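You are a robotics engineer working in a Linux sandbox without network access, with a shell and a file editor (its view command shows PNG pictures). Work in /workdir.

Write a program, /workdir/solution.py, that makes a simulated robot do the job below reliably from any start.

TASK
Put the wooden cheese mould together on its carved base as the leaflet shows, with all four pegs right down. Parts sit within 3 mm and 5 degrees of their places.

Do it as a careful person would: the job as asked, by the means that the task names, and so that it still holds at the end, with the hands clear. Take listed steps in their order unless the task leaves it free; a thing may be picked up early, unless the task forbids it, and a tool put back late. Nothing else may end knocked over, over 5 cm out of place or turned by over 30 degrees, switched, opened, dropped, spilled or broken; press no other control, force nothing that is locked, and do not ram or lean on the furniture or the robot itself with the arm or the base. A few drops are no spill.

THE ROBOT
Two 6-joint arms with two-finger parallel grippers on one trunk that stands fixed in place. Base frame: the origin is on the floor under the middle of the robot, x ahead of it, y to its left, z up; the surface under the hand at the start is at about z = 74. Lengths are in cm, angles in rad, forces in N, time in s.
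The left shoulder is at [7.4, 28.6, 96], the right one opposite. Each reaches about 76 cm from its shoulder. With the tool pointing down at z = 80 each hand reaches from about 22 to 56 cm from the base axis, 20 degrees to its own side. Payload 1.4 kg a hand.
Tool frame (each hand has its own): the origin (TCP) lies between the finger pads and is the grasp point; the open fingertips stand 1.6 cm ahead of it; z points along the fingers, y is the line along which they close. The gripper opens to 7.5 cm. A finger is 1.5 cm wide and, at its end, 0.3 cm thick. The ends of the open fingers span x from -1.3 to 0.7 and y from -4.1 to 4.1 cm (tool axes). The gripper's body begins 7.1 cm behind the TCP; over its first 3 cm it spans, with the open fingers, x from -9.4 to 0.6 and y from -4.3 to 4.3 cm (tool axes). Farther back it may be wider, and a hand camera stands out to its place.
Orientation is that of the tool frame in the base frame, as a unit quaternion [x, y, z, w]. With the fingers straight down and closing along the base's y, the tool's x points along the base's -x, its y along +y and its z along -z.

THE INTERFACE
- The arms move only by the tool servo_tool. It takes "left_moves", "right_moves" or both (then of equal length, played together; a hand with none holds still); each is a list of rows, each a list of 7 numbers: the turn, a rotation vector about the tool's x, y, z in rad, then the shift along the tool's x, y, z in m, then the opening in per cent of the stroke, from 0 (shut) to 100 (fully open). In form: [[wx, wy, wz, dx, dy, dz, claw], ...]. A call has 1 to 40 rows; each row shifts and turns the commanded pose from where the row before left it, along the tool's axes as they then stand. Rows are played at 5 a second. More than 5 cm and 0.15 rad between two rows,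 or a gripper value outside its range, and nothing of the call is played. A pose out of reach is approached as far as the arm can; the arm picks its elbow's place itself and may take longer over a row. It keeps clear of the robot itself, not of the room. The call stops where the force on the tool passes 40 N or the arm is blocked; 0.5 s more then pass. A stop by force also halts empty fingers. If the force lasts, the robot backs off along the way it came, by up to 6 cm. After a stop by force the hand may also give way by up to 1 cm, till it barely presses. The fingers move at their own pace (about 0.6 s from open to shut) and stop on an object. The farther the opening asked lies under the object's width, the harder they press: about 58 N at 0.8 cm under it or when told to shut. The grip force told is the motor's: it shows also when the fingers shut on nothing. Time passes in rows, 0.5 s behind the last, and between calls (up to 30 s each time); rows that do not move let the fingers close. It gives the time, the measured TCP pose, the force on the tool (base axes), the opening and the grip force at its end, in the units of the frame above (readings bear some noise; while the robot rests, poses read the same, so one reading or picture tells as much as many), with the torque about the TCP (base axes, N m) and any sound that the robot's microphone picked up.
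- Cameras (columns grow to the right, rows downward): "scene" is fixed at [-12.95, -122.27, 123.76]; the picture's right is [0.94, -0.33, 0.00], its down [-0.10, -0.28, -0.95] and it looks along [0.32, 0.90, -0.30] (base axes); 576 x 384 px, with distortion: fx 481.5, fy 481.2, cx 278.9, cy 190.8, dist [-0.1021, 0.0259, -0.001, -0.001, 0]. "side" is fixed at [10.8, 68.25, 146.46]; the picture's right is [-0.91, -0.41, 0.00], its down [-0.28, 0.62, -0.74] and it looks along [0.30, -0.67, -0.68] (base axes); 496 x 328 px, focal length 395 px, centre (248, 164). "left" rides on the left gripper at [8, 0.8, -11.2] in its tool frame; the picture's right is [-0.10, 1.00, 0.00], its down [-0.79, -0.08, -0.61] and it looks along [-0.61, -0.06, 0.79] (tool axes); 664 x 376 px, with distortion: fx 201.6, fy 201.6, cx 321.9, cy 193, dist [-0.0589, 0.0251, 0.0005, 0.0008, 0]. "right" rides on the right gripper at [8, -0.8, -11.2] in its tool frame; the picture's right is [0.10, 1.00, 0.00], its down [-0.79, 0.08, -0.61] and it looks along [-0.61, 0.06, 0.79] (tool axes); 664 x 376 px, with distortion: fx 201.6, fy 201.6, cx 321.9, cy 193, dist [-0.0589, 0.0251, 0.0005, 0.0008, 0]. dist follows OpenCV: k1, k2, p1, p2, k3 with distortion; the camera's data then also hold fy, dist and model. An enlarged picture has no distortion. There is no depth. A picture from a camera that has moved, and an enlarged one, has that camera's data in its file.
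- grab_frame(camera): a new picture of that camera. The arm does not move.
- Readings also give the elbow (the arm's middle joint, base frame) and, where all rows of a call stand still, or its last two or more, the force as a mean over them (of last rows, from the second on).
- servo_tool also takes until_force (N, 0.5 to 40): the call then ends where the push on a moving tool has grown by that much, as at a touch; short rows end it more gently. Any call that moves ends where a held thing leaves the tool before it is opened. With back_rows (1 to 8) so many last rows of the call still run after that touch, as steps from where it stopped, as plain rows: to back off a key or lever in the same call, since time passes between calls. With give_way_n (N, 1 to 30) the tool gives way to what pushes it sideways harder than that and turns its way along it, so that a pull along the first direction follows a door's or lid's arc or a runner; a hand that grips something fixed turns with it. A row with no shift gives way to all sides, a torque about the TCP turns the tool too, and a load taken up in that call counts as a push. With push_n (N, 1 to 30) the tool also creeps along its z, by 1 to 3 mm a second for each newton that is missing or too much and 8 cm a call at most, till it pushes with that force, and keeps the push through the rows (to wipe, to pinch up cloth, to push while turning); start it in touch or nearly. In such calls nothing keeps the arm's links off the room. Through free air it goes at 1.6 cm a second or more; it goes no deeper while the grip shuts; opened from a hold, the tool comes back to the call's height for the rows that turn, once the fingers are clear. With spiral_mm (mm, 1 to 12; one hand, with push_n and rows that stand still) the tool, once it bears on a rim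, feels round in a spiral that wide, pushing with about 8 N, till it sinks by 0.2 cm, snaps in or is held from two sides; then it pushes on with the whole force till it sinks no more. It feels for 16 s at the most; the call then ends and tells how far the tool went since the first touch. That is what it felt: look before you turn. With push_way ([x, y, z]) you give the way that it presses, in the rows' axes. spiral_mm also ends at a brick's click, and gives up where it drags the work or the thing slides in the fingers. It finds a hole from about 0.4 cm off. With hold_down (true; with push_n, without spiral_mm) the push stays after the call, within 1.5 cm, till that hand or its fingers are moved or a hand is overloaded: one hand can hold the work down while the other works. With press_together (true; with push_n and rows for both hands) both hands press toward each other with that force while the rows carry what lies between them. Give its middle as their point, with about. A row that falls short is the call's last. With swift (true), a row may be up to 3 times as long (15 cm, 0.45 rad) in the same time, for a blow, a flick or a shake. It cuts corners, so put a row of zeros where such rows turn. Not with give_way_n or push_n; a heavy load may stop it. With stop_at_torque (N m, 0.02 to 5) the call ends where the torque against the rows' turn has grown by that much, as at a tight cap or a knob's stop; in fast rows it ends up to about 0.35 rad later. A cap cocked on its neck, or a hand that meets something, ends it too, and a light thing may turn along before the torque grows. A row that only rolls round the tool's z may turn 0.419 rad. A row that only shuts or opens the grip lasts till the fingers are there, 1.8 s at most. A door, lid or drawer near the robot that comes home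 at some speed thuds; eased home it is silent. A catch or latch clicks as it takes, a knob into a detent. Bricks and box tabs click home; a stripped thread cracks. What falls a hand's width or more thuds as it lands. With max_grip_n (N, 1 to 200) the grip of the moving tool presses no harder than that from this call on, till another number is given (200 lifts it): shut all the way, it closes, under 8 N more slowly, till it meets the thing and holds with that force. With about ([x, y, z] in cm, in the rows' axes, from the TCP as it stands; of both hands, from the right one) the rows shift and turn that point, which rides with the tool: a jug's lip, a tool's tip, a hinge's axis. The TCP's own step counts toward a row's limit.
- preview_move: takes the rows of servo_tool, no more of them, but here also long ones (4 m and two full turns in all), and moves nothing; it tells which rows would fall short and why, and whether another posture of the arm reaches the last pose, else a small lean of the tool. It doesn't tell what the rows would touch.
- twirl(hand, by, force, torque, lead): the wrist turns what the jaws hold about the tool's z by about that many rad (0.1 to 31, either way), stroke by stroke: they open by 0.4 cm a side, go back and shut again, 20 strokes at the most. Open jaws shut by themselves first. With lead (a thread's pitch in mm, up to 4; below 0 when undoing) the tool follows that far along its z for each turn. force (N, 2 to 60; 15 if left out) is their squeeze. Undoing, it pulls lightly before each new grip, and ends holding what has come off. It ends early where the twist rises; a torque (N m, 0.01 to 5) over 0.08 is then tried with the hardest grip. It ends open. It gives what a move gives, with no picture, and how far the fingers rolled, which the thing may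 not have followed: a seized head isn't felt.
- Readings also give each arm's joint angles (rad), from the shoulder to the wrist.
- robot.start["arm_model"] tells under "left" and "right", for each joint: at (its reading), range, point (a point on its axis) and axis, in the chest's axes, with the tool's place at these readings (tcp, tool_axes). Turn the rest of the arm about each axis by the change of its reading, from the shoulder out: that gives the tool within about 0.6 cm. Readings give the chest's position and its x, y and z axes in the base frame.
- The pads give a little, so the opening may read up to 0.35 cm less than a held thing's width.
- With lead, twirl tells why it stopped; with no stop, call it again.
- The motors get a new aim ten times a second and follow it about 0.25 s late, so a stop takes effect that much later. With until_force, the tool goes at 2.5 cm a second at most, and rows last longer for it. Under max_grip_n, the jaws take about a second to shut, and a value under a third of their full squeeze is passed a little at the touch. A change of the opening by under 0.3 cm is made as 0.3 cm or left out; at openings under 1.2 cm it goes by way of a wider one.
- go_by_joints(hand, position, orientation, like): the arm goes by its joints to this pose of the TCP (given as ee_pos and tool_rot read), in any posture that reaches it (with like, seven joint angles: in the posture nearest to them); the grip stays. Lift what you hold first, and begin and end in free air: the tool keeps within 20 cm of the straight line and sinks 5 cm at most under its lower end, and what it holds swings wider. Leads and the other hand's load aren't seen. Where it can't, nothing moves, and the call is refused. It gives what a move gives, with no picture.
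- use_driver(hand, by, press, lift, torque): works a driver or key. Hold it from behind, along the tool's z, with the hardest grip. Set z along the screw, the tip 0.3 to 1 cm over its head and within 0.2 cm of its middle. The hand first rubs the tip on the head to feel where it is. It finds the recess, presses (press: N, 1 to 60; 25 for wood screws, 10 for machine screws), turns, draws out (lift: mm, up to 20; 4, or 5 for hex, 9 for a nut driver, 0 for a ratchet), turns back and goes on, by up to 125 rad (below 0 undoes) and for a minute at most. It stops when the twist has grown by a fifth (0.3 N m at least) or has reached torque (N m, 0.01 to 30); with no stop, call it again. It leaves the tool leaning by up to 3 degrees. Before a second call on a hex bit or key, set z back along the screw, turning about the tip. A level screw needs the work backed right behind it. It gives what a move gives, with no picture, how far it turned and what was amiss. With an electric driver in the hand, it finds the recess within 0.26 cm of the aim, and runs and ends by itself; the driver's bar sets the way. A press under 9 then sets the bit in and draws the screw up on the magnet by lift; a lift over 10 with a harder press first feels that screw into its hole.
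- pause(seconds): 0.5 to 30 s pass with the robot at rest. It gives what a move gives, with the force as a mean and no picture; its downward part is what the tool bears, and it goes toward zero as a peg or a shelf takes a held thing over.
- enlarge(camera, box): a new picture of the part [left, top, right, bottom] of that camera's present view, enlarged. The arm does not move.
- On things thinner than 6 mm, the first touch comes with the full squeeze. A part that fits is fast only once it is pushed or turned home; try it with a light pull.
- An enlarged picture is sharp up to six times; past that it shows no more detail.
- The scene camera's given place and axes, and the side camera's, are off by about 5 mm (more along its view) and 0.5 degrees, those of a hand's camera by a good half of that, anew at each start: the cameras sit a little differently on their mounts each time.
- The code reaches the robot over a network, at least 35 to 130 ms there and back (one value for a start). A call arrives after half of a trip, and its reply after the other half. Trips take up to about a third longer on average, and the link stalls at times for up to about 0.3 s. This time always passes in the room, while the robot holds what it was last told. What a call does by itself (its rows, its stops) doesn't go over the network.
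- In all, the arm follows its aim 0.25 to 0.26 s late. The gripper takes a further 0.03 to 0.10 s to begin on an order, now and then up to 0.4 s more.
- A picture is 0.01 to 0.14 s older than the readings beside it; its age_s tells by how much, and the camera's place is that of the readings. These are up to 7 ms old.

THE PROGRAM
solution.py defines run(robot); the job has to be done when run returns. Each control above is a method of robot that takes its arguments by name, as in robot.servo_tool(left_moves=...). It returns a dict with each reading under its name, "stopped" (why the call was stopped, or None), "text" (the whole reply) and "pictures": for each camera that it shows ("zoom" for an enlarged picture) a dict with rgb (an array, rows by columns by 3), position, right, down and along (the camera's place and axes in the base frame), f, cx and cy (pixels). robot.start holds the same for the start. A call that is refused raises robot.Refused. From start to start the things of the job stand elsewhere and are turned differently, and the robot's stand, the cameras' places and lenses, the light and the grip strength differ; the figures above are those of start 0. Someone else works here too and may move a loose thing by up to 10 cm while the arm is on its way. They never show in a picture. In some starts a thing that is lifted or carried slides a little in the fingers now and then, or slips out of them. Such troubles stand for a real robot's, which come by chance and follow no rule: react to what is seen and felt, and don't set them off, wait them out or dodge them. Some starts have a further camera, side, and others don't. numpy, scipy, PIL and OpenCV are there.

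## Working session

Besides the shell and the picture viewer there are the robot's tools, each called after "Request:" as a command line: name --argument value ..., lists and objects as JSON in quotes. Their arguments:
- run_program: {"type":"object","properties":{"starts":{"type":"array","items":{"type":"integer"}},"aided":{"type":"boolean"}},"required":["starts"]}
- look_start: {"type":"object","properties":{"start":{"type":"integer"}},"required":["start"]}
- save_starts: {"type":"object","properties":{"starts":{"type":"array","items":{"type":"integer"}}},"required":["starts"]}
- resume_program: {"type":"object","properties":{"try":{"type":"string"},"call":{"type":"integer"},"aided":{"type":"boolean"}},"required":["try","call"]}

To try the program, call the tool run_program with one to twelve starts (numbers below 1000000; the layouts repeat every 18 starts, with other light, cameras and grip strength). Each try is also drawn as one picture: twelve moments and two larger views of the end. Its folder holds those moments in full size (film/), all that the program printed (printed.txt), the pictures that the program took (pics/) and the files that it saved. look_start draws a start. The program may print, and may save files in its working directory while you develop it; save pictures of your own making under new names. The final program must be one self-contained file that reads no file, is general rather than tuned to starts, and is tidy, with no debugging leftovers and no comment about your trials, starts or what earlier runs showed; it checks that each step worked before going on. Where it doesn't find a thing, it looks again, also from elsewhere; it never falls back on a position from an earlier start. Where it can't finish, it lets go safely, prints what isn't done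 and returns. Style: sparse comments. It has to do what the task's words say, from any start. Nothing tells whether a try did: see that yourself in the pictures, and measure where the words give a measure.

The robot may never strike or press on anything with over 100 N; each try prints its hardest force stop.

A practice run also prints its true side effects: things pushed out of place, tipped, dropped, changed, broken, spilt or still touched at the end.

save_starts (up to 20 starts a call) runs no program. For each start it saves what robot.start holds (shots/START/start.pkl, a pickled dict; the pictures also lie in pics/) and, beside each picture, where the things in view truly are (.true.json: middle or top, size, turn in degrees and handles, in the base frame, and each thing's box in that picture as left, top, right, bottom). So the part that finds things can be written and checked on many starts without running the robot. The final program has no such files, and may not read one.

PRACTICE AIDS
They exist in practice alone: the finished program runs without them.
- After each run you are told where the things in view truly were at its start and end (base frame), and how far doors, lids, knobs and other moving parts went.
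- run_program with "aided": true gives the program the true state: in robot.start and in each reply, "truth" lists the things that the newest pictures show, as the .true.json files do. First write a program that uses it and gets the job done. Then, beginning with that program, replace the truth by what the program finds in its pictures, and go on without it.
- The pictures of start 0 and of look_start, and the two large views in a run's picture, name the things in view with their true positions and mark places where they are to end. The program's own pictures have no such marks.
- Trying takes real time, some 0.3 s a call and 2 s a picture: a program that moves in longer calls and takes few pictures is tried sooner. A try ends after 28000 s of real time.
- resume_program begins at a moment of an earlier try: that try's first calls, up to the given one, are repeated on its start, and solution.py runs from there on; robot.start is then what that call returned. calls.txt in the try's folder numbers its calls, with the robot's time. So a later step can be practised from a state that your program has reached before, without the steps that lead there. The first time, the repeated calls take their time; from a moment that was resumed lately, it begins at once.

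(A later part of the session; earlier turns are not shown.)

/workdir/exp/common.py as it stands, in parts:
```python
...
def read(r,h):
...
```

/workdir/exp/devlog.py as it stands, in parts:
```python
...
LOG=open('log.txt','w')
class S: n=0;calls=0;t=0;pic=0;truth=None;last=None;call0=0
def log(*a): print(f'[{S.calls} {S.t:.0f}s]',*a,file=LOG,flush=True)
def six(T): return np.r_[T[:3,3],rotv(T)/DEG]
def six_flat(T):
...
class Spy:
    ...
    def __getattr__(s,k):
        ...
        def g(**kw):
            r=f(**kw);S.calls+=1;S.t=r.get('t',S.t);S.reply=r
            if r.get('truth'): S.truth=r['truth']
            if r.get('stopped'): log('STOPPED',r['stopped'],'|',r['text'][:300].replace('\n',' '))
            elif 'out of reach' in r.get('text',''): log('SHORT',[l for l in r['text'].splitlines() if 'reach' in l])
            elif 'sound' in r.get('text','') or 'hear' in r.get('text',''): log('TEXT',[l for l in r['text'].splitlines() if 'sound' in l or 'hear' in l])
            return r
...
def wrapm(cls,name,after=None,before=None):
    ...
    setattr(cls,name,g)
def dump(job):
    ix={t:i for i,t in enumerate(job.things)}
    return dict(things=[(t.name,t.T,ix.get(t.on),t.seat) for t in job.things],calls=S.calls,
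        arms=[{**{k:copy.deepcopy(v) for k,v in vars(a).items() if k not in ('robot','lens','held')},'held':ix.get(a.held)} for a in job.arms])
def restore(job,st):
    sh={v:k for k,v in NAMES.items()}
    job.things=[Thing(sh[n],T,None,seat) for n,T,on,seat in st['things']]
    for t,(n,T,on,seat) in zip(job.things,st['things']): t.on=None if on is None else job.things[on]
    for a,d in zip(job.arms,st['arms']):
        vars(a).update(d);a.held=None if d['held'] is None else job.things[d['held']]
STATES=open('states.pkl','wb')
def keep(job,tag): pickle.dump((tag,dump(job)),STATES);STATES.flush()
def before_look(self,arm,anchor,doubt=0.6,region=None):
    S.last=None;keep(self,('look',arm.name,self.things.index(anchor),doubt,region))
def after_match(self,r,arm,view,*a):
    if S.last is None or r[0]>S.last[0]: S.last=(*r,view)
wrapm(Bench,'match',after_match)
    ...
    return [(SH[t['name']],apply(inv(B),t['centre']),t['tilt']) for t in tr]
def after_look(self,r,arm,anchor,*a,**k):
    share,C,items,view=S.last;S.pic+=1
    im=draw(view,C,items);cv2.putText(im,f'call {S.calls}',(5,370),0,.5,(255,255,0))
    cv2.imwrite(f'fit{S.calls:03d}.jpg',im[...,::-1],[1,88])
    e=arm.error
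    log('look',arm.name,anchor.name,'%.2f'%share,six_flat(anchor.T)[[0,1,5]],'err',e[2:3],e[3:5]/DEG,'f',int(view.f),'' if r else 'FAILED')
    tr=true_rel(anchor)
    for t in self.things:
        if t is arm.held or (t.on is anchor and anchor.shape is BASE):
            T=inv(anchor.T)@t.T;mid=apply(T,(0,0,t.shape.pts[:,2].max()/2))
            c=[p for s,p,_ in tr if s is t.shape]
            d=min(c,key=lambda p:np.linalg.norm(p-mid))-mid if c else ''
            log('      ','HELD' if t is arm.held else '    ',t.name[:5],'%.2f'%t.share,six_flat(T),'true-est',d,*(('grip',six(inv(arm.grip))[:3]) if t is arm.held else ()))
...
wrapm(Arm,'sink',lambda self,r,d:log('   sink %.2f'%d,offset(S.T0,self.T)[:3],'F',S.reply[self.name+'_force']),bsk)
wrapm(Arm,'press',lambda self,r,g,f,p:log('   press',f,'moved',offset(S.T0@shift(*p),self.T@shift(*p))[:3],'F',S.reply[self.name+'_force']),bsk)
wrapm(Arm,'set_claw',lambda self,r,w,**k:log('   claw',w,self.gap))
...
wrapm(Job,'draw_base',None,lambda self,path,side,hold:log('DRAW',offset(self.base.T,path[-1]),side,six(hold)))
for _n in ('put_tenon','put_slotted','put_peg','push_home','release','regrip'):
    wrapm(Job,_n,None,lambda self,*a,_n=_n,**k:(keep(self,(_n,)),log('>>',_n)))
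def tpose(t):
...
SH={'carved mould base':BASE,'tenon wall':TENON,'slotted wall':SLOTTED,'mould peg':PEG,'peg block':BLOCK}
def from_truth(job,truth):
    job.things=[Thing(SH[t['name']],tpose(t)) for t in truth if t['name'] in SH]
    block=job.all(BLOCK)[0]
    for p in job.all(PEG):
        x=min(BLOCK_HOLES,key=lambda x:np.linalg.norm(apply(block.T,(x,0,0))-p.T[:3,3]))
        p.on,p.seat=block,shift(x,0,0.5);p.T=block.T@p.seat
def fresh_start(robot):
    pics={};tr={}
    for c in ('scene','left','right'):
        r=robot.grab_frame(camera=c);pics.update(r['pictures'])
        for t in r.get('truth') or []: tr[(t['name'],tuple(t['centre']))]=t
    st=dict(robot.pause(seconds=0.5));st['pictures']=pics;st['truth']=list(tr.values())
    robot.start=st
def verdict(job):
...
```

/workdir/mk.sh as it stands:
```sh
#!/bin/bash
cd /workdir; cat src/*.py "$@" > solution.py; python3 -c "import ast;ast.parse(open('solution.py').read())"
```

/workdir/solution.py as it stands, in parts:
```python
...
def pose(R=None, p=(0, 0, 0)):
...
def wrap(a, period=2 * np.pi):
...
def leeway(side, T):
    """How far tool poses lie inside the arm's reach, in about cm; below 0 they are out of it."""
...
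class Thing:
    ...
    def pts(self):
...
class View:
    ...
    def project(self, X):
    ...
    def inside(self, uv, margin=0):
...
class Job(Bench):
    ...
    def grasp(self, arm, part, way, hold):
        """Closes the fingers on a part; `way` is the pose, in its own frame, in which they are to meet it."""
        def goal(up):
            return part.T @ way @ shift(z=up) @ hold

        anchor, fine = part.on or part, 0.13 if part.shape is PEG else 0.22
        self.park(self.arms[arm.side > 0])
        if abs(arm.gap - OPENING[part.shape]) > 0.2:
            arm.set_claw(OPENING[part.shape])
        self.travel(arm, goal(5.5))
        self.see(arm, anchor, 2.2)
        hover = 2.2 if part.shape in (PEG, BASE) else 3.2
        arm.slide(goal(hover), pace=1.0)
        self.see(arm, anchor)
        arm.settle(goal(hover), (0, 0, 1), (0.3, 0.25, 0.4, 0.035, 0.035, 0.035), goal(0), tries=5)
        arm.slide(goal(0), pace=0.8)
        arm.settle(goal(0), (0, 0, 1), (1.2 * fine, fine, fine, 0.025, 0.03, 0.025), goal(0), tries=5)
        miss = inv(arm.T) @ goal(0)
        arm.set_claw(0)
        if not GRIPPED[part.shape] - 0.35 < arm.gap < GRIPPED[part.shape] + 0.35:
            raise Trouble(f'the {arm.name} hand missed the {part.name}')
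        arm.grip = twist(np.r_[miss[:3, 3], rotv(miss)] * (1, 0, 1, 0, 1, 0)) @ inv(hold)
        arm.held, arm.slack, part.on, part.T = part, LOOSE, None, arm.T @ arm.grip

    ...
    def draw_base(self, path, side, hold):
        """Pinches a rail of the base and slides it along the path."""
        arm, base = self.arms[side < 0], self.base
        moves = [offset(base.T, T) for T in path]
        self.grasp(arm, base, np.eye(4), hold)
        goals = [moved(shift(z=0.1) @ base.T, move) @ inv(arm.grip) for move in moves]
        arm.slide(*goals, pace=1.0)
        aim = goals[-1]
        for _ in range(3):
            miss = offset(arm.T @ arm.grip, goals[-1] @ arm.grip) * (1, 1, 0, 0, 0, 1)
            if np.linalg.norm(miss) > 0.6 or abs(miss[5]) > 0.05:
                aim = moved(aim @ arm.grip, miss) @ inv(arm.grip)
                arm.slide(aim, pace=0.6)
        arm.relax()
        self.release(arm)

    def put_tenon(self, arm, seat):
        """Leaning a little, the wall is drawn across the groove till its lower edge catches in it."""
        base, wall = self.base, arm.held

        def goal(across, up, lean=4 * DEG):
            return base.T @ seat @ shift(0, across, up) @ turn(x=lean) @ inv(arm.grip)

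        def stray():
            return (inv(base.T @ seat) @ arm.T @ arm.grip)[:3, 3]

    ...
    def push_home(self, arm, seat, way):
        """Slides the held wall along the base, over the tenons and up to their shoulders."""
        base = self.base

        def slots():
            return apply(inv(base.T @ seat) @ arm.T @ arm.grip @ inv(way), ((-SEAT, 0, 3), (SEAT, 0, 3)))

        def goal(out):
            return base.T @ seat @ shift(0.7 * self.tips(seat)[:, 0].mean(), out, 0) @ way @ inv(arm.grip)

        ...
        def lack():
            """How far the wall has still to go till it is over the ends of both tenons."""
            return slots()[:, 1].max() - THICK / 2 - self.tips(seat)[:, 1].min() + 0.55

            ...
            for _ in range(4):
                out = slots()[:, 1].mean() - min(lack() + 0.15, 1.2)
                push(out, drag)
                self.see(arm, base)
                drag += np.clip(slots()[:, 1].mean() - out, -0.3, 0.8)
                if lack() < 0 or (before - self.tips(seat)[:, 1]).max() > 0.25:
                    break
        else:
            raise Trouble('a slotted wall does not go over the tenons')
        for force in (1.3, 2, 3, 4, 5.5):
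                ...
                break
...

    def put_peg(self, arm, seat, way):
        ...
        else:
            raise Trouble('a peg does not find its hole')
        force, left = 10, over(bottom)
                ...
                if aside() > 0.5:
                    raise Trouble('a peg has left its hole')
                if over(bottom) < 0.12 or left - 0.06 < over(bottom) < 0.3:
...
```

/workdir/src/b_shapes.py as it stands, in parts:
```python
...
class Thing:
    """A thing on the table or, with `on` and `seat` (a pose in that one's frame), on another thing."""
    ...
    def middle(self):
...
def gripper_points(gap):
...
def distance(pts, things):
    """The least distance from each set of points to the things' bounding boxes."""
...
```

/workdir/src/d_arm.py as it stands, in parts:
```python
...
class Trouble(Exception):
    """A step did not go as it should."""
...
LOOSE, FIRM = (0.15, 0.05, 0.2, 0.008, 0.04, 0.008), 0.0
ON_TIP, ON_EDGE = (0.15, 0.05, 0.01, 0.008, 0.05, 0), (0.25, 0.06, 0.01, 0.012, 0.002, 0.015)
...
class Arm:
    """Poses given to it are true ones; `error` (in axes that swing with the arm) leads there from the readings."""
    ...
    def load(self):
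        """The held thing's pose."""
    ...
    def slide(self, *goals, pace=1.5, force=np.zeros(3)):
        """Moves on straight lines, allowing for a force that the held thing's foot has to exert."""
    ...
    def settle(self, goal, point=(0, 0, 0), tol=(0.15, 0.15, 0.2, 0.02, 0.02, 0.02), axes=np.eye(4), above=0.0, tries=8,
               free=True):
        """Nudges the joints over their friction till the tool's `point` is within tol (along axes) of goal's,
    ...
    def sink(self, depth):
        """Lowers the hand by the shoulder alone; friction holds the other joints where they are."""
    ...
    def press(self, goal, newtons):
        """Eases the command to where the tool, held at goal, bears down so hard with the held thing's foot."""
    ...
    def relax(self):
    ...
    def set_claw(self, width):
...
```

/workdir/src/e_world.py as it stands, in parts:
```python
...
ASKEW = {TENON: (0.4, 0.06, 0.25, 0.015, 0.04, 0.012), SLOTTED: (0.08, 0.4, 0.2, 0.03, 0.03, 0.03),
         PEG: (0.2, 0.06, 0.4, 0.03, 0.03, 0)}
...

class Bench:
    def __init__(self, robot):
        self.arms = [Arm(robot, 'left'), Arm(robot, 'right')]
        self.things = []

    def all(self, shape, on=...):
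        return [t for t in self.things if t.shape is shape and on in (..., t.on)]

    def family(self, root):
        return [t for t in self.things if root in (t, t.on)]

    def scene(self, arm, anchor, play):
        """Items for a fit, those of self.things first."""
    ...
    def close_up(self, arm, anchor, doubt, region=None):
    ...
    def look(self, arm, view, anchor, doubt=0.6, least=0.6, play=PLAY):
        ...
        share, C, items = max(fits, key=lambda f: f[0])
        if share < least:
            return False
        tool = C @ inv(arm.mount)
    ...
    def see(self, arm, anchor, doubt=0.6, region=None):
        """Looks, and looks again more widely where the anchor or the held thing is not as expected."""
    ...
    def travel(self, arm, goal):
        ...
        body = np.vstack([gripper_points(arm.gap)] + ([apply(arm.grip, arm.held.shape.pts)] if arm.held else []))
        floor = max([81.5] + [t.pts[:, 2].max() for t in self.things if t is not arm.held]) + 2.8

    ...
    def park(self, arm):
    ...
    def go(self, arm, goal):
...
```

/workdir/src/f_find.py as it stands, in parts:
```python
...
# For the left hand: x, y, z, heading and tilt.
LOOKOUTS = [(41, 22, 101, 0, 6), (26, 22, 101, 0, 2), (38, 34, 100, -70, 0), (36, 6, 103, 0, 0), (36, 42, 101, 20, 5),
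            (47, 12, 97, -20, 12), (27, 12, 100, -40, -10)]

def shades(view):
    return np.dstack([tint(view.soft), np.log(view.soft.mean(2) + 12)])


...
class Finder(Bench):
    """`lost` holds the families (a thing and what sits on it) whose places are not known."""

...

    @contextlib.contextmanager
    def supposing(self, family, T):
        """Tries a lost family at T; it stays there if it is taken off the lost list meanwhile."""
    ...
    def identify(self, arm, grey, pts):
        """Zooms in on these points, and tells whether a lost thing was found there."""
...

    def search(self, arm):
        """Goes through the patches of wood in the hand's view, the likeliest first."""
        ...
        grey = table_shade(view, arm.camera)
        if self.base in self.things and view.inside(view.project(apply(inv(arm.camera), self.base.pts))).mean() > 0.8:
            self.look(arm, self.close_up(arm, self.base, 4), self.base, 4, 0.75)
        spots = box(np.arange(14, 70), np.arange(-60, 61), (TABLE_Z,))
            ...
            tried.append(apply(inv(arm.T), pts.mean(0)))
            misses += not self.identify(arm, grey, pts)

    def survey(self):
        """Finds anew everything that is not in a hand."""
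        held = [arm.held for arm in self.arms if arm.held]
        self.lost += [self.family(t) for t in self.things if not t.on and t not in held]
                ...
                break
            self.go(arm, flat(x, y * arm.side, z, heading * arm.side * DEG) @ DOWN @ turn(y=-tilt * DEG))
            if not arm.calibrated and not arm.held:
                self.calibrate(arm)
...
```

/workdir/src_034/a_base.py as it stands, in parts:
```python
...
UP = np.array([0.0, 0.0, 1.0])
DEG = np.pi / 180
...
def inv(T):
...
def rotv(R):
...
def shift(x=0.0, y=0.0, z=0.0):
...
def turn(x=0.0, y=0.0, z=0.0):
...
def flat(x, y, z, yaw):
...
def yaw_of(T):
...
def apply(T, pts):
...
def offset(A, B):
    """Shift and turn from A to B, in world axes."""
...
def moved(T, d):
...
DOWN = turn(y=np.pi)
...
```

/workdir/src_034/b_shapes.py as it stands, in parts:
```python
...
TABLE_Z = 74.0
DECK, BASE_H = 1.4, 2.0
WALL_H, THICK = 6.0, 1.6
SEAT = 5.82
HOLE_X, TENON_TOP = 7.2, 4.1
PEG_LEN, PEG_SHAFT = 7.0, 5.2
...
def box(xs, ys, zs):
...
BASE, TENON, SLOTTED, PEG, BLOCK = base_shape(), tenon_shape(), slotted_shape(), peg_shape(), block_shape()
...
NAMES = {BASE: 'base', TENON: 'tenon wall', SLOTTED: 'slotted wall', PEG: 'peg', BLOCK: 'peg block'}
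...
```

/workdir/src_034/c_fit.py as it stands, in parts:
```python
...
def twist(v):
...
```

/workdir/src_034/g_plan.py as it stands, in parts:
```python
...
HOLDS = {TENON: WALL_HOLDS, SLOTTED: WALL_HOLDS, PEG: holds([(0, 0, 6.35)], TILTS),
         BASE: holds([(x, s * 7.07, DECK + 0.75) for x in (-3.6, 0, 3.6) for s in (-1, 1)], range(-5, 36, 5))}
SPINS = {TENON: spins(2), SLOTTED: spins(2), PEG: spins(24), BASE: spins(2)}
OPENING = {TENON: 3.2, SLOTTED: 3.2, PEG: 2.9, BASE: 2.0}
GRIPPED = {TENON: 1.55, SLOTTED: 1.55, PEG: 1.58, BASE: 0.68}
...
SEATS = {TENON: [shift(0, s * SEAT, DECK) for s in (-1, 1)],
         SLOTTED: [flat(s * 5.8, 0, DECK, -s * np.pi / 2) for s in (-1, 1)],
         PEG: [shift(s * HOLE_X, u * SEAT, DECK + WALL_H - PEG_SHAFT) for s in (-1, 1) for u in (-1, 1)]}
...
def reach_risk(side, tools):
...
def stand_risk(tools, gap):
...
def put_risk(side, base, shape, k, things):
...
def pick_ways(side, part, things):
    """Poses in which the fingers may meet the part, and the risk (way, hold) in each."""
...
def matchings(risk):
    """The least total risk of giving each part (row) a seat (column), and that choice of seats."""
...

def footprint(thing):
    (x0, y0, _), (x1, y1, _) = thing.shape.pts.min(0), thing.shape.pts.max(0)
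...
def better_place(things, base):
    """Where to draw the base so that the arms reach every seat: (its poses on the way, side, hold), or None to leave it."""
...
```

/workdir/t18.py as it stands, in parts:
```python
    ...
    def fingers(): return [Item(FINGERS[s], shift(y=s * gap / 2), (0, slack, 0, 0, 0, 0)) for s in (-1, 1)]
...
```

```bash
cd /workdir && python3 - <<'E'
def sub(f,a,b,n=1):
    s=open(f).read();assert s.count(a)>=1,(f,a);open(f,'w').write(s.replace(a,b) if n==0 else s.replace(a,b,n))
f='/workdir/src/e_world.py'
sub(f,"""class Bench:
    def __init__(self, robot):
        self.arms = [Arm(robot, 'left'), Arm(robot, 'right')]
        self.things = []
""",'''class Bench:
    """`things` are those whose places are known; `lost` holds the others as families: a thing and what sits on it."""

    def __init__(self, robot):
        self.arms = [Arm(robot, 'left'), Arm(robot, 'right')]
        self.base, self.block = Thing(BASE, np.eye(4)), Thing(BLOCK, np.eye(4))
        pegs = [Thing(PEG, seat, self.block, seat) for seat in BLOCK_SEATS]
        self.things = []
        self.lost = [[self.base], [self.block, *pegs]] + [[Thing(shape, np.eye(4))] for shape in (TENON, SLOTTED) * 2]
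''')
sub(f,"for t in self.things if t is not arm.held]) + 2.8","for t in sum(self.lost, self.things) if t is not arm.held]) + 2.8")
f='/workdir/src/f_find.py'
s=open(f).read();a=s.index('    """`lost` holds');b=s.index('    @contextlib.contextmanager');open(f,'w').write(s[:a]+s[b:])
f='/workdir/src/g_plan.py'
sub(f,"def footprint(thing):",'''def vantage(base):
    """The side and tool pose for a slanting view across the tenon walls, which shows heights apart from shifts."""
    ways = list(itertools.product((0, 180), range(-45, 46, 15), (8, 16, 24), (25, 29)))
    sight = shift(8, 0, -11.2) @ turn(y=-22 * DEG)
    tools = np.array([base.T @ flat(0, 0, 5, (90 + half + off) * DEG) @ DOWN @ turn(y=-tilt * DEG) @ turn(y=-22 * DEG)
                      @ shift(z=-reach) @ inv(sight) for half, off, tilt, reach in ways])
    plain = np.array([(off / 25) ** 2 + ((tilt - 24) / 12) ** 2 + reach / 10 for _, off, tilt, reach in ways])
    risk = np.array([plain + reach_risk(side, tools[None]) + stand_risk(tools[None], 7.5) for side in (1, -1)])
    side, k = np.unravel_index(risk.argmin(), risk.shape)
    return 1 - 2 * side, tools[k]


def footprint(thing):''')
E
cat > src/h_job.py <<'E'


# ---------------------------------------------------------------- the job

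class Job(Finder):
    def stray(self, arm):
        """The held part's pose in the seat it is meant for."""
        return inv(self.base.T @ arm.seat) @ arm.load

    def aim(self, arm, T):
        """The tool pose that holds the part at T in the seat it is meant for."""
        return self.base.T @ arm.seat @ T @ inv(arm.grip)

    def grasp(self, arm, part, way, hold):
        """Closes the fingers on a part; `way` is the pose, in its own frame, in which they are to meet it."""
        def goal(up):
            return shift(z=up) @ part.T @ way @ hold

        anchor, fine = part.on or part, 0.13 if part.shape is PEG else 0.22
        if abs(arm.gap - OPENING[part.shape]) > 0.2:
            arm.set_claw(OPENING[part.shape])
        self.go(arm, goal(6))
        self.see(arm, anchor, 2.2)
        hover = 2.2 if part.shape in (PEG, BASE) else 3.2
        arm.slide(goal(hover), pace=1.0)
        self.see(arm, anchor)
        arm.settle(goal(hover), (0, 0, 1), (0.3, 0.25, 0.4, 0.035, 0.035, 0.035), goal(0), tries=5)
        arm.slide(goal(0), pace=0.8)
        arm.settle(goal(0), (0, 0, 1), (1.2 * fine, fine, fine, 0.025, 0.03, 0.025), goal(0), tries=5)
        miss = inv(arm.T) @ goal(0)
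        arm.set_claw(0)
        if not GRIPPED[part.shape] - 0.35 < arm.gap < GRIPPED[part.shape] + 0.35:
            raise Trouble(f'the {arm.name} hand missed the {part.name}')
        if part.on is self.base:
            self.see(arm, self.base)
            arm.grip, arm.slack, arm.seat = inv(arm.T) @ part.T @ way, FIRM, part.seat @ way
        else:
            arm.grip, arm.slack, arm.seat = twist(np.r_[miss[:3, 3], rotv(miss)] * (1, 0, 1, 0, 1, 0)) @ inv(hold), LOOSE, None
        arm.held, part.on, part.T = part, None, arm.load

    def let_go(self, arm, seated):
        part, arm.held = arm.held, None
        part.T, part.on, part.seat = arm.load, self.base if seated else None, arm.seat
        arm.set_claw(OPENING[part.shape])
        arm.slide(shift(z=4) @ arm.T, pace=0.8)

    def draw_base(self, path, side, hold):
        """Pinches a rail of the base and slides it along the path."""
        arm, base = self.arms[side < 0], self.base
        moves = [offset(base.T, T) for T in path]
        self.grasp(arm, base, np.eye(4), hold)
        goals = [moved(shift(z=0.1) @ base.T, move) for move in moves]
        arm.slide(*(goals @ inv(arm.grip)), pace=1.0)
        aim = goals[-1]
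        for _ in range(3):
            miss = offset(arm.load, goals[-1]) * (1, 1, 0, 0, 0, 1)
            if np.linalg.norm(miss) > 0.6 or abs(miss[5]) > 0.05:
                aim = moved(aim, miss)
                arm.slide(aim @ inv(arm.grip), pace=0.6)
        arm.relax()
        self.let_go(arm, False)
        base.T = flat(*base.T[:2, 3], TABLE_Z, yaw_of(base.T))
        self.see(arm, base, 1.5)

    def land(self, arm, height):
        """Lowers the held part till it stands on something that is about so high."""
        arm.sink(arm.load[2, 3] - height + 0.3)
        for _ in range(4):
            before = arm.load[2, 3]
            arm.press(shift(z=-0.3) @ arm.T, 3)
            if before - arm.load[2, 3] < 0.3:
                break
        arm.relax()

    def gauge(self, arm, height, region=None):
        """The held part stands this high on the base: that tells how far off it is along the line of sight.
        A wall is first let settle flat between the fingers."""
        wall = arm.held.shape is not PEG
        if wall:
            arm.set_claw(THICK + 0.7)
            arm.set_claw(0)
        arm.slack = FIRM
        view = self.see(arm, self.base, 0.6, region)
        T = arm.load @ turn(y=wall * np.arcsin(arm.load[2, 0]))
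        sight = (T - arm.camera)[:3, 3]
        arm.grip = inv(arm.T) @ shift(*sight / sight[2] * (self.base.T[2, 3] + height - T[2, 3])) @ T
        arm.slack = ON_EDGE if wall else ON_TIP
        self.look(arm, view, self.base)
        arm.slack = FIRM

    def put_tenon(self, arm):
        """Leaning a little, the wall is drawn across the groove till its lower edge catches in it."""
        base, inward = self.base, 2.8 * np.sign(inv(arm.seat)[1, 3])

        def goal(across, up, lean=4 * DEG):
            return self.aim(arm, shift(0, across, up) @ turn(x=lean))

        def height():
            return self.stray(arm)[2, 3]

        self.go(arm, goal(inward, 4.8, 0))
        self.see(arm, base, 2.2)
        for attempt, start in enumerate((0.15, 0.25, 0.1, 0.35, 0.0)):
            if attempt == 2 or arm.slack == LOOSE:
                arm.rise(1.3 - height())
                arm.slide(goal(inward, 1.8, 0), pace=0.8)
                self.see(arm, base)
                arm.settle(goal(inward, 0.6, 0), arm.grip[:3, 3], (0.25, 0.4, 0.3, 0.02, 0.03, 0.03), base.T, 0.8)
                self.land(arm, TABLE_Z + BASE_H)
                self.gauge(arm, BASE_H)
            arm.rise(1.3 - height())
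            arm.slide(goal(start, 1.2), pace=0.8)
            self.see(arm, base)
            arm.settle(goal(start, 0.6), arm.grip[:3, 3], (0.15, 0.08, 0.25, 0.015, 0.015, 0.008), base.T, 0.35)
            arm.sink(height() - 0.35)
            for across in (-0.3, -0.7, -1.1, -1.6):
                if height() > 0.3:
                    arm.slide(goal(across, -0.05), pace=0.25)
            arm.relax()
            self.see(arm, base)
            if height() < 0.4:
                arm.slide(goal(0, -0.1, 0), pace=0.3)
                arm.press(goal(0, 0, 0), 4)
                arm.relax()
                self.see(arm, base)
                if height() < 0.2:
                    return
        raise Trouble('a tenon wall does not go into its groove')

    def right_tenon(self, arm):
        """Works a wall that has ridden up back into its groove, and slides it to the middle."""
        if max(apply(self.stray(arm), ((-5, 0, 0), (5, 0, 0)))[:, 2]) > 0.2:
            for across in (0.5, -0.5, 0):
                arm.slide(self.aim(arm, shift(0, across, -0.1)), pace=0.25, force=-3 * UP)
        for _ in range(3):
            arm.relax()
            self.see(arm, self.base)
            if abs(self.stray(arm)[0, 3]) > 0.15:
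                arm.settle(self.aim(arm, np.eye(4)), arm.grip[:3, 3], (0.1, 0.3, 0.3, 0.03, 0.02, 0.03), self.base.T, tries=3, free=False)
            else:
                break

    def outward(self, arm):
        """The held slotted wall's seat in the world, with its y away from the base's middle."""
        return self.base.T @ min(SEATS[SLOTTED], key=lambda T: np.linalg.norm((T - arm.seat)[:3, 3]))

    def tips(self, arm):
        """The ends of the tenons that the held slotted wall passes over."""
        ends = np.array([apply(inv(self.outward(arm)) @ t.T, ((-9, 0, 3), (9, 0, 3))) for t in self.all(TENON, self.base)])
        return ends[range(2), ends[..., 1].argmax(1)]

    def before_tenons(self, arm, along, out, up=0.0):
        return shift(*self.outward(arm)[:3, :3] @ (along, out, up)) @ self.aim(arm, np.eye(4))

    def put_slotted(self, arm):
        """Sets the wall down on the base, before the tenons, and pushes it over them."""
        def goal(out, up):
            tips = self.tips(arm)
            return self.before_tenons(arm, tips[:, 0].mean(), tips[:, 1].max() + THICK / 2 + out, up)

        self.go(arm, goal(1.8, 5.8))
        self.see(arm, self.base, 2.2)
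        arm.slide(goal(1.2, 3), goal(0.8, 1.0), pace=0.6)
        self.see(arm, self.base)
        arm.settle(goal(0.5, 0), apply(arm.grip, (0, 0, 3)), (0.1, 0.15, 0.2, 0.02, 0.015, 0.012), self.outward(arm), 0.5)
        self.land(arm, TABLE_Z + DECK)
        self.see(arm, self.base)
        self.gauge(arm, DECK)
        self.push_home(arm)

    def push_home(self, arm):
        """Slides the held wall along the base, over the tenons and up to their shoulders."""
        def slots():
            return apply(inv(self.outward(arm)) @ arm.load, ((-SEAT, 0, 3), (SEAT, 0, 3)))

        def goal(out):
            return self.before_tenons(arm, 0.7 * self.tips(arm)[:, 0].mean(), out)

        def push(out, force):
            arm.slide(goal(out), pace=0.3, force=-force * self.outward(arm)[:3, 1] - 1.5 * UP)

        def lack():
            """How far the wall has still to go till it is over the ends of both tenons."""
            return slots()[:, 1].max() - THICK / 2 - self.tips(arm)[:, 1].min() + 0.55

        for attempt in range(7):
            if lack() < 0:
                break
            for _ in range(3):
                aim = goal(slots()[:, 1].mean()), apply(arm.grip, (0, 0, 3)), (0.08, 0.25, 0.3, 0.03, 0.02, 0.02), self.outward(arm)
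                if arm.settle(*aim, tries=0):
                    break
                arm.settle(*aim, tries=3, free=False)
                self.see(arm, self.base)
            if slots()[:, 2].max() > 3.07 or attempt:
                self.gauge(arm, DECK)
            before, drag = self.tips(arm)[:, 1], 0.8
            for _ in range(4):
                out = slots()[:, 1].mean() - min(lack() + 0.15, 1.2)
                push(out, drag)
                self.see(arm, self.base)
                drag += np.clip(slots()[:, 1].mean() - out, -0.3, 0.8)
                if lack() < 0 or (before - self.tips(arm)[:, 1]).max() > 0.25:
                    break
        else:
            raise Trouble('a slotted wall does not go over the tenons')
        for force in (1.3, 2, 3, 4, 5.5):
            push(-0.1, force)
            arm.relax()
            self.see(arm, self.base)
            if slots()[:, 1].max() < 0.06:
                break

    def peg_place(self, arm, along=HOLE_X, height=TENON_TOP):
        """The held peg's pose with its tip on a point of the tenon wall in which its hole is."""
        seat = self.base.T @ arm.seat
        wall = min(self.all(TENON, self.base), key=lambda t: np.linalg.norm((t.T - seat)[:3, 3]))
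        spot = apply(wall.T, (np.sign((inv(wall.T) @ seat)[0, 3]) * along, 0, height))
        return flat(*spot[:2], TABLE_Z + DECK + height, yaw_of(seat))

    def peg_miss(self, arm):
        """How far the held peg's tip is beside its hole, and above the hole's mouth."""
        miss = (arm.load - self.peg_place(arm))[:3, 3]
        return np.hypot(*miss[:2]), miss[2]

    def corner(self, arm):
        return apply(self.peg_place(arm), box((-3, 3), (-3, 3), (-2, 2)))

    def put_peg(self, arm):
        base = self.base

        def goal(along, height):
            return self.peg_place(arm, along, height) @ inv(arm.grip)

        def rise(height):
            arm.rise(TABLE_Z + DECK + height - arm.load[2, 3])

        def look():
            self.see(arm, base, 0.5, self.corner(arm))
            return self.peg_miss(arm)

        def gauge():
            rise(WALL_H + 1.2)
            arm.slide(goal(3.8, WALL_H + 1.5), pace=0.6)
            arm.slack = LOOSE
            look()
            arm.settle(goal(3.8, WALL_H), arm.grip[:3, 3], (0.25, 0.2, 0.3, 0.025, 0.025, 0.1), base.T, 0.8)
            self.land(arm, TABLE_Z + DECK + WALL_H)
            self.gauge(arm, DECK + WALL_H, self.corner(arm))

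        def descend():
            """Down past the slotted wall, wide of it."""
            rise(WALL_H + 1.1)
            arm.slide(goal(HOLE_X + 0.4, WALL_H + 1), pace=0.6)
            arm.settle(goal(HOLE_X + 0.4, WALL_H + 0.8), arm.grip[:3, 3], (0.25, 0.3, 0.5, 0.03, 0.03, 0.1), base.T, tries=3)
            arm.slide(goal(HOLE_X + 0.4, TENON_TOP + 0.8), pace=0.5)

        def enter():
            for _ in range(4):
                if look()[1] > 1.6:
                    return False
                aim = goal(HOLE_X, TENON_TOP), arm.grip[:3, 3], (0.08, 0.08, 0.15, 0.025, 0.025, 0.1), base.T, 0.4
                if arm.settle(*aim, tries=0):
                    break
                arm.settle(*aim, tries=5)
            arm.sink(self.peg_miss(arm)[1] + 0.8)
            arm.press(shift(z=-0.3) @ arm.T, 4)
            for force in (7, 12):
                arm.press(shift(z=-0.3) @ arm.T, force)
                arm.relax()
                aside, over = look()
                if not -0.45 < over < -0.22:
                    break
            return over < -0.33 and aside < 0.4

        self.go(arm, goal(3.8, WALL_H + 3.5))
        self.see(arm, base, 2.2)
        for attempt in range(8):
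            if attempt % 2 == 0 or arm.slack == LOOSE:
                gauge()
            if self.peg_miss(arm)[1] > 1.5:
                descend()
            if enter():
                return self.drive(arm)
            rise(TENON_TOP + 1)
        raise Trouble('a peg does not find its hole')

    def drive(self, arm):
        """Presses the held peg down its hole, no harder than it needs."""
        def left():
            return self.stray(arm)[2, 3]

        force, last = 10, left()
        while force < 33:
            before = left()
            arm.press(self.peg_place(arm, HOLE_X, WALL_H - PEG_SHAFT + max(before - 0.6, 0)) @ inv(arm.grip), force)
            if left() < -0.012 * force or before - left() < 0.3 or self.peg_miss(arm)[0] > 0.7:
                arm.relax()
                self.see(arm, self.base, 0.5, self.corner(arm))
                if self.peg_miss(arm)[0] > 0.5:
                    raise Trouble('a peg has left its hole')
                tips = apply(arm.T, gripper_points(arm.gap))[:, 2].min() - (TABLE_Z + DECK + WALL_H)
                if left() < 0.1 or last - 0.06 < left() and (left() < 0.25 or tips < 0.12):
                    break
                last = left()
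            force += 4 * (before - left() < 0.8)
        arm.relax()

    def put(self, arm):
        {TENON: self.put_tenon, SLOTTED: self.put_slotted, PEG: self.put_peg}[arm.held.shape](arm)
        self.let_go(arm, True)

    def free_seats(self, shape):
        taken = [t.seat[:2, 3] for t in self.all(shape, self.base)]
        return [k for k, T in enumerate(SEATS[shape]) if all(np.linalg.norm(T[:2, 3] - p) > 3 for p in taken)]

    def fill(self, shape, free):
        """Takes one loose part of this shape to one of the free seats; the hardest of the moves first."""
        base = self.base
        parts = [t for t in self.all(shape) if t.on is not base]
        options = {}
        for part, arm in itertools.product(parts, self.arms):
            poses, pick = pick_ways(arm.side, part, self.things)
            others = [t for t in self.things if base not in (t, t.on) and t is not part]
            for k in free:
                put = put_risk(arm.side, base.T, shape, k, others)
                risk = pick.min(0) + put.min(0)
                h = risk.argmin()
                options.setdefault((part, k), []).append(
                    (risk[h], arm, inv(part.T) @ poses[pick[:, h].argmin()], HOLDS[shape][0][h], SPINS[shape][put[:, h].argmin()]))
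        best = {key: min(ways, key=lambda way: way[0]) for key, ways in options.items()}
        order = matchings([[best[part, k][0] for k in free] for part in parts])[1]
        part, k = max(((part, free[i]) for part, i in zip(parts, order)),
                      key=lambda key: (distance(key[0].pts, [base]) < 1, best[key][0]))
        self.move(part, SEATS[shape][k], *best[part, k])

    def move(self, part, seat, risk, arm, way, hold, spin):
        self.grasp(arm, part, way, hold)
        arm.seat = seat @ spin
        arm.slide(shift(z=3.5) @ arm.T, pace=0.6)
        self.put(arm)

    def fault(self, part):
        """How far a seated part is off, as a multiple of what is let pass."""
        T = inv(self.base.T @ part.seat) @ part.T
        if part.shape is PEG:
            return T[2, 3] / 0.16
        ends = apply(T, ((-5, 0, 0), (5, 0, 0)))
        if part.shape is SLOTTED:
            out = ends[:, 1] * -np.sign(inv(part.seat)[1, 3])
            return max(out.mean() / 0.15, out.max() / 0.24)
        return max(ends[:, 2].max() / 0.3, abs(T[0, 3]) / 0.4 * bool(self.free_seats(SLOTTED)))

    def inspect(self):
        """The seated parts that are off their places, in the order of building."""
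        side, goal = vantage(self.base)
        arm = self.arms[side < 0]
        self.go(arm, goal)
        self.look(arm, self.see(arm, self.base, 2.2), self.base, play=ASKEW)
        seated = [t for shape in SEATS for t in self.all(shape, self.base)]
        for part in seated:
            if part.share < 0.3:
                part.on = None
                raise Trouble(f'a {part.name} is not in its place')
        return [t for t in seated if self.fault(t) > (1, 1, 1.4, 1.8)[min(t.mends, 3)]]

    def mend(self, part):
        part.mends += 1
        ways = [(arm, *pick_ways(arm.side, part, self.things)) for arm in self.arms]
        arm, poses, risk = min(ways, key=lambda way: (way[2] + HOLDS[part.shape][1]).min())
        k, h = np.unravel_index((risk + HOLDS[part.shape][1]).argmin(), risk.shape)
        self.grasp(arm, part, inv(part.T) @ poses[k], shift(z=0.35 * (part.shape is PEG)) @ HOLDS[part.shape][0][h])
        {TENON: self.right_tenon, SLOTTED: self.push_home, PEG: self.drive}[part.shape](arm)
        self.let_go(arm, True)

    def build(self):
        """Goes on from whatever state the mould is in; gives the parts that stay off their places."""
        for arm in self.arms:
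            if arm.held:
                self.put(arm)
        if not self.all(TENON, self.base) and (move := better_place(self.things, self.base)):
            self.draw_base(*move)
        while True:
            faults = self.inspect() if self.all(TENON, self.base) else []
            open_shapes = [shape for shape in SEATS if self.free_seats(shape)]
            if mendable := [t for t in faults if t.mends < 5]:
                self.mend(mendable[0])
            elif open_shapes:
                self.fill(open_shapes[0], self.free_seats(open_shapes[0]))
            else:
                return faults

    def engaged(self, arm):
        """Whether the held part is so far in its seat that it must not be lifted."""
        if arm.seat is None:
            return False
        x, y, z = self.stray(arm)[:3, 3]
        if arm.held.shape is PEG:
            return z < 2.5 and np.hypot(x, y) < 1
        return z < 0.35 and np.hypot(x, y) < 5

    def back_off(self, arm):
        """Brings a hand up from the work; it keeps a part that has no footing."""
        with contextlib.suppress(Trouble):
            arm.relax()
        if arm.held and (arm.held is self.base or self.engaged(arm)):
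            self.let_go(arm, arm.held is not self.base)
        elif not arm.held and not arm.claw:
            arm.set_claw(arm.gap + 1.6)
        if arm.T[2, 3] < 90:
            arm.slide(shift(z=5) @ arm.T, pace=0.8)

    def work(self):
        """Gives what is left undone."""
        undone = []
        for _ in range(10):
            try:
                self.survey()
                return [f'a {part.name} is not right in its place' for part in self.build()]
            except Trouble as trouble:
                undone = [str(trouble)]
                print('Starting over from what is there:', trouble)
            for arm in self.arms:
                with contextlib.suppress(Trouble):
                    self.back_off(arm)
        return undone + [f'{len(free)} x {NAMES[shape]} not put in' for shape in SEATS if (free := self.free_seats(shape))]
E
cat > src/i_run.py <<'E'


def run(robot):
    job = Job(robot)
    undone = job.work()
    for arm in job.arms:
        with contextlib.suppress(Trouble):
            job.park(arm)
    print('Not done: ' + '; '.join(undone) if undone else 'The mould is put together.')
E
```

```text
(no output)
```

```bash
cd /workdir && wc -l src/*.py && tail -15 src/h_job.py && cat src/i_run.py && sed -n 1,30p src/e_world.py && grep -n "def vantage" -A12 src/g_plan.py && python3 -m pyflakes --version 2>/dev/null
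```

```text
  113 src/a_base.py
  155 src/b_shapes.py
  250 src/c_fit.py
  195 src/d_arm.py
  156 src/e_world.py
  156 src/f_find.py
  146 src/g_plan.py
  426 src/h_job.py
    9 src/i_run.py
 1606 total

    def work(self):
        """Gives what is left undone."""
        undone = []
        for _ in range(10):
            try:
                self.survey()
                return [f'a {part.name} is not right in its place' for part in self.build()]
            except Trouble as trouble:
                undone = [str(trouble)]
                print('Starting over from what is there:', trouble)
            for arm in self.arms:
                with contextlib.suppress(Trouble):
                    self.back_off(arm)
        return undone + [f'{len(free)} x {NAMES[shape]} not put in' for shape in SEATS if (free := self.free_seats(shape))]


def run(robot):
    job = Job(robot)
    undone = job.work()
    for arm in job.arms:
        with contextlib.suppress(Trouble):
            job.park(arm)
    print('Not done: ' + '; '.join(undone) if undone else 'The mould is put together.')


# ---------------------------------------------------------------- keeping track of things

# Shifts and turns in a thing's own axes: its play in a seat, the same when it may have ridden up,
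# and how much of a measured offset it keeps.
PLAY = {TENON: (0.4, 0.08, 0.1, 0.015, 0.012, 0.012), SLOTTED: (0.15, 0.4, 0.05, 0.02, 0.006, 0.03),
        PEG: (0.06, 0.06, 0.4, 0.02, 0.02, 0)}
ASKEW = {TENON: (0.4, 0.06, 0.25, 0.015, 0.04, 0.012), SLOTTED: (0.08, 0.4, 0.2, 0.03, 0.03, 0.03),
         PEG: (0.2, 0.06, 0.4, 0.03, 0.03, 0)}
KEEPS = {TENON: (1, 0.5, 0.3, 0.3, 0.3, 0.5), SLOTTED: (0.5, 1, 0.3, 0.3, 0.3, 1), PEG: (0.5, 0.5, 1, 0.5, 0.5, 0)}
STRAYS = {TENON: grid((0, 2.5, 0.1), (2, 0.6, 0.3)), SLOTTED: grid((1, 2.5, 0.1), (5, 0.1, 0.025)), PEG: grid((2, 3.5, 0.15))}
SLIPS = grid((0, 1.2, 0.2), (2, 2.2, 0.2), (4, 0.45, 0.025))


class Bench:
    """`things` are those whose places are known; `lost` holds the others as families: a thing and what sits on it."""

    def __init__(self, robot):
        self.arms = [Arm(robot, 'left'), Arm(robot, 'right')]
        self.base, self.block = Thing(BASE, np.eye(4)), Thing(BLOCK, np.eye(4))
        pegs = [Thing(PEG, seat, self.block, seat) for seat in BLOCK_SEATS]
        self.things = []
        self.lost = [[self.base], [self.block, *pegs]] + [[Thing(shape, np.eye(4))] for shape in (TENON, SLOTTED) * 2]

    def all(self, shape, on=...):
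        return [t for t in self.things if t.shape is shape and on in (..., t.on)]

    def family(self, root):
        return [t for t in self.things if root in (t, t.on)]
89:def vantage(base):
90-    """The side and tool pose for a slanting view across the tenon walls, which shows heights apart from shifts."""
91-    ways = list(itertools.product((0, 180), range(-45, 46, 15), (8, 16, 24), (25, 29)))
92-    sight = shift(8, 0, -11.2) @ turn(y=-22 * DEG)
93-    tools = np.array([base.T @ flat(0, 0, 5, (90 + half + off) * DEG) @ DOWN @ turn(y=-tilt * DEG) @ turn(y=-22 * DEG)
94-                      @ shift(z=-reach) @ inv(sight) for half, off, tilt, reach in ways])
95-    plain = np.array([(off / 25) ** 2 + ((tilt - 24) / 12) ** 2 + reach / 10 for _, off, tilt, reach in ways])
96-    risk = np.array([plain + reach_risk(side, tools[None]) + stand_risk(tools[None], 7.5) for side in (1, -1)])
97-    side, k = np.unravel_index(risk.argmin(), risk.shape)
98-    return 1 - 2 * side, tools[k]
99-
100-
101-def footprint(thing):
```

```bash
cd /workdir && cat > ed.py <<'E'
def sub(f,a,b,n=1):
    f='/workdir/'+f;s=open(f).read();assert s.count(a)>=1,(f,a);open(f,'w').write(s.replace(a,b) if n==0 else s.replace(a,b,n))
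def cut(f,a,b,new=''):
    f='/workdir/'+f;s=open(f).read();i=s.index(a);j=s.index(b,i) if b else len(s);open(f,'w').write(s[:i]+new+s[j:])
E
python3 - <<'E'
from ed import *
f='src/h_job.py'
sub(f,"return shift(z=up) @ part.T @ way @ hold","return part.T @ way @ shift(z=up) @ hold")
sub(f,"""        part.T, part.on, part.seat = arm.load, self.base if seated else None, arm.seat
""","""        part.T, part.on, part.seat = arm.load, self.base if seated else None, arm.seat
        if seated and part.shape is PEG:
            part.seat = shift(*(inv(self.base.T) @ self.peg_place(arm, HOLE_X, WALL_H - PEG_SHAFT))[:3, 3])
            part.T = pose(self.base.T[:3, :3], part.T[:3, 3])
""")
sub(f,"""        ways = [(arm, *pick_ways(arm.side, part, self.things)) for arm in self.arms]
        arm, poses, risk = min(ways, key=lambda way: (way[2] + HOLDS[part.shape][1]).min())
        k, h = np.unravel_index((risk + HOLDS[part.shape][1]).argmin(), risk.shape)
        self.grasp(arm, part, inv(part.T) @ poses[k], shift(z=0.35 * (part.shape is PEG)) @ HOLDS[part.shape][0][h])
""","""        ways, (tools, risk) = SPINS[part.shape], HOLDS[part.shape]
        risk = risk + np.array([pick_ways(arm.side, part, self.things)[1][:len(ways)] for arm in self.arms])
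        a, k, h = np.unravel_index(risk.argmin(), risk.shape)
        arm = self.arms[a]
        self.grasp(arm, part, ways[k], shift(z=0.35 * (part.shape is PEG)) @ tools[h])
""")
sub(f,"        arm.seat = seat @ spin\n","        arm.seat, part.mends = seat @ spin, 0\n")
sub(f,"""        if arm.seat is None:
            return False
""","""        if arm.seat is None or arm.held.mends:
            return arm.seat is not None
""")
sub(f,"""        taken = [t.seat[:2, 3] for t in self.all(shape, self.base)]
        return [k for k, T in enumerate(SEATS[shape]) if all(np.linalg.norm(T[:2, 3] - p) > 3 for p in taken)]
""","""        return [k for k, seat in enumerate(SEATS[shape]) if self.vacant(self.base, seat)]
""")
f='src/e_world.py'
sub(f,"""    def scene(self""","""    def vacant(self, root, seat):
        return all(np.linalg.norm((t.seat - seat)[:2, 3]) > 2 for t in sum(self.lost, self.things) if t.on is root)

    def scene(self""")
sub(f,"""        if share < least:
""","""        own = items[self.things.index(anchor)]
        if max(share, own.found / (own.seen + 10) - 0.05) < least:
""")
f='src/f_find.py'
sub(f,"""    def search(self, arm):""",'''    def sees(self, arm, view, thing):
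        return thing in self.things and view.inside(view.project(apply(inv(arm.camera), thing.pts))).mean() > 0.8

    def try_holes(self, arm, family, root, seats):
        """Looks whether a lost peg stands in one of these holes."""
        view, peg = self.close_up(arm, root, 4), family[0]
        for seat in seats:
            if family in self.lost and self.vacant(root, seat):
                peg.on, peg.seat = root, seat
                with self.supposing(family, root.T @ seat @ shift(z=1)):
                    if self.look(arm, view, root, 2) and peg.share > 0.75:
                        self.lost.remove(family)
                    else:
                        peg.on = None

    def search(self, arm):''')
sub(f,"""        if self.base in self.things and view.inside(view.project(apply(inv(arm.camera), self.base.pts))).mean() > 0.8:
""","""        if self.sees(arm, view, self.base):
""")
sub(f,"""            misses += not self.identify(arm, grey, pts)
""","""            misses += not self.identify(arm, grey, pts)
        for root, seats in ((self.block, BLOCK_SEATS), (self.base, SEATS[PEG])):
            for family in [f for f in self.lost if f[0].shape is PEG and self.sees(arm, view, root)]:
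                self.try_holes(arm, family, root, seats)
""")
f='exp/devlog.py'
cut(f,"def dump(job):","STATES=",'''def dump(job):
    al=sum(job.lost,job.things);ix={t:i for i,t in enumerate(al)}
    return dict(things=[(t.name,t.T,ix.get(t.on),t.seat,t.mends) for t in al],lost=[[ix[t] for t in f] for f in job.lost],n=len(job.things),calls=S.calls,
        arms=[{**{k:copy.deepcopy(v) for k,v in vars(a).items() if k not in ('robot','lens','held')},'held':ix.get(a.held)} for a in job.arms])
def restore(job,st):
    sh={v:k for k,v in NAMES.items()}
    al=[Thing(sh[n],T,None,seat) for n,T,on,seat,m in st['things']]
    for t,(n,T,on,seat,m) in zip(al,st['things']): t.on=None if on is None else al[on];t.mends=m
    job.things=al[:st['n']];job.lost=[[al[i] for i in f] for f in st['lost']]
    job.base,job.block=[next(t for t in al if t.shape is s) for s in (BASE,BLOCK)]
    for a,d in zip(job.arms,st['arms']):
        vars(a).update(d);a.held=None if d['held'] is None else al[d['held']]
''')
cut(f,"def before_look","def after_match",'''def before_look(self,arm,view,anchor,*a,**k):
    S.last=None;keep(self,('look',arm.name,self.things.index(anchor),a,k))
''')
sub(f,"def after_match(self,r,arm,view,*a):\n","def after_match(self,r,arm,view,C,anchor,*a):\n    if S.ident: log('      try',anchor.name,'lying' if anchor.T[2,2]<.5 else '','%.2f'%r[0],six_flat(anchor.T)[[0,1,5]])\n")
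sub(f,"class S: ","class S: ident=0;")
sub(f,"def after_look(self,r,arm,anchor,*a,**k):","def after_look(self,r,arm,view,anchor,*a,**k):")
sub(f,"""    cv2.imwrite(f'fit{S.calls:03d}.jpg'""","""    cv2.imwrite(f'fit{S.calls:03d}.jpg'""")
sub(f,"'' if r else 'FAILED')","'' if r else 'FAILED','ASKEW' if 'play' in k else '')")
sub(f,"    S.last=None;keep","    S.ident=0;S.last=None;keep")
sub(f,"lambda self,r,g,f,p:log('   press',f,'moved',offset(S.T0@shift(*p),self.T@shift(*p))[:3]","lambda self,r,g,f:log('   press',f,'moved',offset(S.T0@self.grip,self.load)[:3]")
sub(f,"('put_tenon','put_slotted','put_peg','push_home','release','regrip')","('put_tenon','put_slotted','put_peg','push_home','let_go','gauge','drive','right_tenon','inspect','survey','search','back_off')")
cut(f,"def from_truth","def fresh_start",'''def bid(self,arm,grey,pts): S.ident=1;log('identify',pts.mean(0));keep(self,('identify',arm.name,grey,pts))
def aid(self,r,*a): S.ident=0
wrapm(Job,'identify',aid,bid)
def asur(self,r):
    tr=[t for t in S.all.values() if t['name'] in SH]
    for t in self.things:
        c=[u for u in tr if SH[u['name']] is t.shape]
        if not t.on and c:
            u=min(c,key=lambda u:np.linalg.norm(u['centre']-t.middle));log('FOUND',t.name,t.middle,'true-est',u['centre']-t.middle,'yaw %.0f'%(wrap(yaw_of(tpose(u))-yaw_of(t.T),np.pi)/DEG))
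    S.all={}
wrapm(Job,'survey',asur)
wrapm(Job,'mend',None,lambda self,p:(keep(self,('mend',)),log('MEND',p.name,p.seat[:2,3],'%.2f'%self.fault(p)),S.notes.append('mend '+p.name[:5])))
wrapm(Job,'inspect',lambda self,r:log('faults',[t.name[0]+'%.1f'%self.fault(t) for t in self.things if t.on is self.base]))
_ti=Trouble.__init__
def ti(self,*a): _ti(self,*a);log('TROUBLE',*a)
Trouble.__init__=ti
S.all={};S.notes=[]
''')
sub(f,"if r.get('truth'): S.truth=r['truth']","if r.get('truth'): S.truth=r['truth'];S.all.update({(t['name'],tuple(t['centre'])):t for t in r['truth']})")
open('exp/e11.py','w').write('''def run(robot):
    job=Job(Spy(robot));t0=time.time()
    try: job.survey()
    except Trouble as e: print(e)
    print(S.calls,'%.0f'%(time.time()-t0))
''')
open('exp/e12.py','w').write('''def run(robot):
    job=Job(Spy(robot))
    undone=job.work()
    for arm in job.arms:
        with contextlib.suppress(Trouble): job.park(arm)
    print(undone,S.notes,S.calls,verdict(job))
''')
E
./mk.sh exp/devlog.py exp/e11.py && cd /tmp && python3 -c "
exec(open('/workdir/solution.py').read())
for y in (0,45,90):
  s,T=vantage(Thing(BASE,flat(45,5,74,y*DEG)));print(s,six(T),leeway(s,T))
for x,y,z,h,t in LOOKOUTS: print(leeway(1,flat(x,y,z,h*DEG)@DOWN@turn(y=-t*DEG)))
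"
```

```text
1 [ 45.00  11.12  89.39 114.04 114.04 -24.24] 8.84191017132975
1 [ 40.67   9.33  89.39  60.21 145.36 -12.80] 14.608806978286736
1 [ 38.88   5.00  89.39   0.00 156.00  -0.00] 12.767924287464908
1.8224844056684786
2.477011958256612
2.1682739108266658
-5.000356498240479
2.58951700084435
2.4565282842262306
-1.0638465894138216
```

```bash
cd /workdir && python3 - <<'E'
from ed import *
f='src/f_find.py'
cut(f,"LOOKOUTS =","\n\ndef shades","""LOOKOUTS = [(41, 22, 100.5, 0, 7), (26, 22, 100.5, 0, 2), (38, 34, 99.5, -70, 0), (36, 6, 99, 0, 8), (36, 42, 100.5, 20, 5),
            (47, 12, 96, -20, 12), (27, 12, 97, -40, -4)]
""")
sub(f,"""            self.go(arm, flat(x, y * arm.side, z, heading * arm.side * DEG) @ DOWN @ turn(y=-tilt * DEG))
""","""            with contextlib.suppress(Trouble):
                self.go(arm, flat(x, y * arm.side, z, heading * arm.side * DEG) @ DOWN @ turn(y=-tilt * DEG))
""")
E
./mk.sh exp/devlog.py exp/e11.py && cd /tmp && python3 -c "
exec(open('/workdir/solution.py').read())
for x,y,z,h,t in LOOKOUTS: print(leeway(1,flat(x,y,z,h*DEG)@DOWN@turn(y=-t*DEG)))
"
```

```text
2.748419174297294
2.8721572603146184
2.574895089223448
3.0762710544140237
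3.010070367173965
2.966013835106587
3.419747851157746
```

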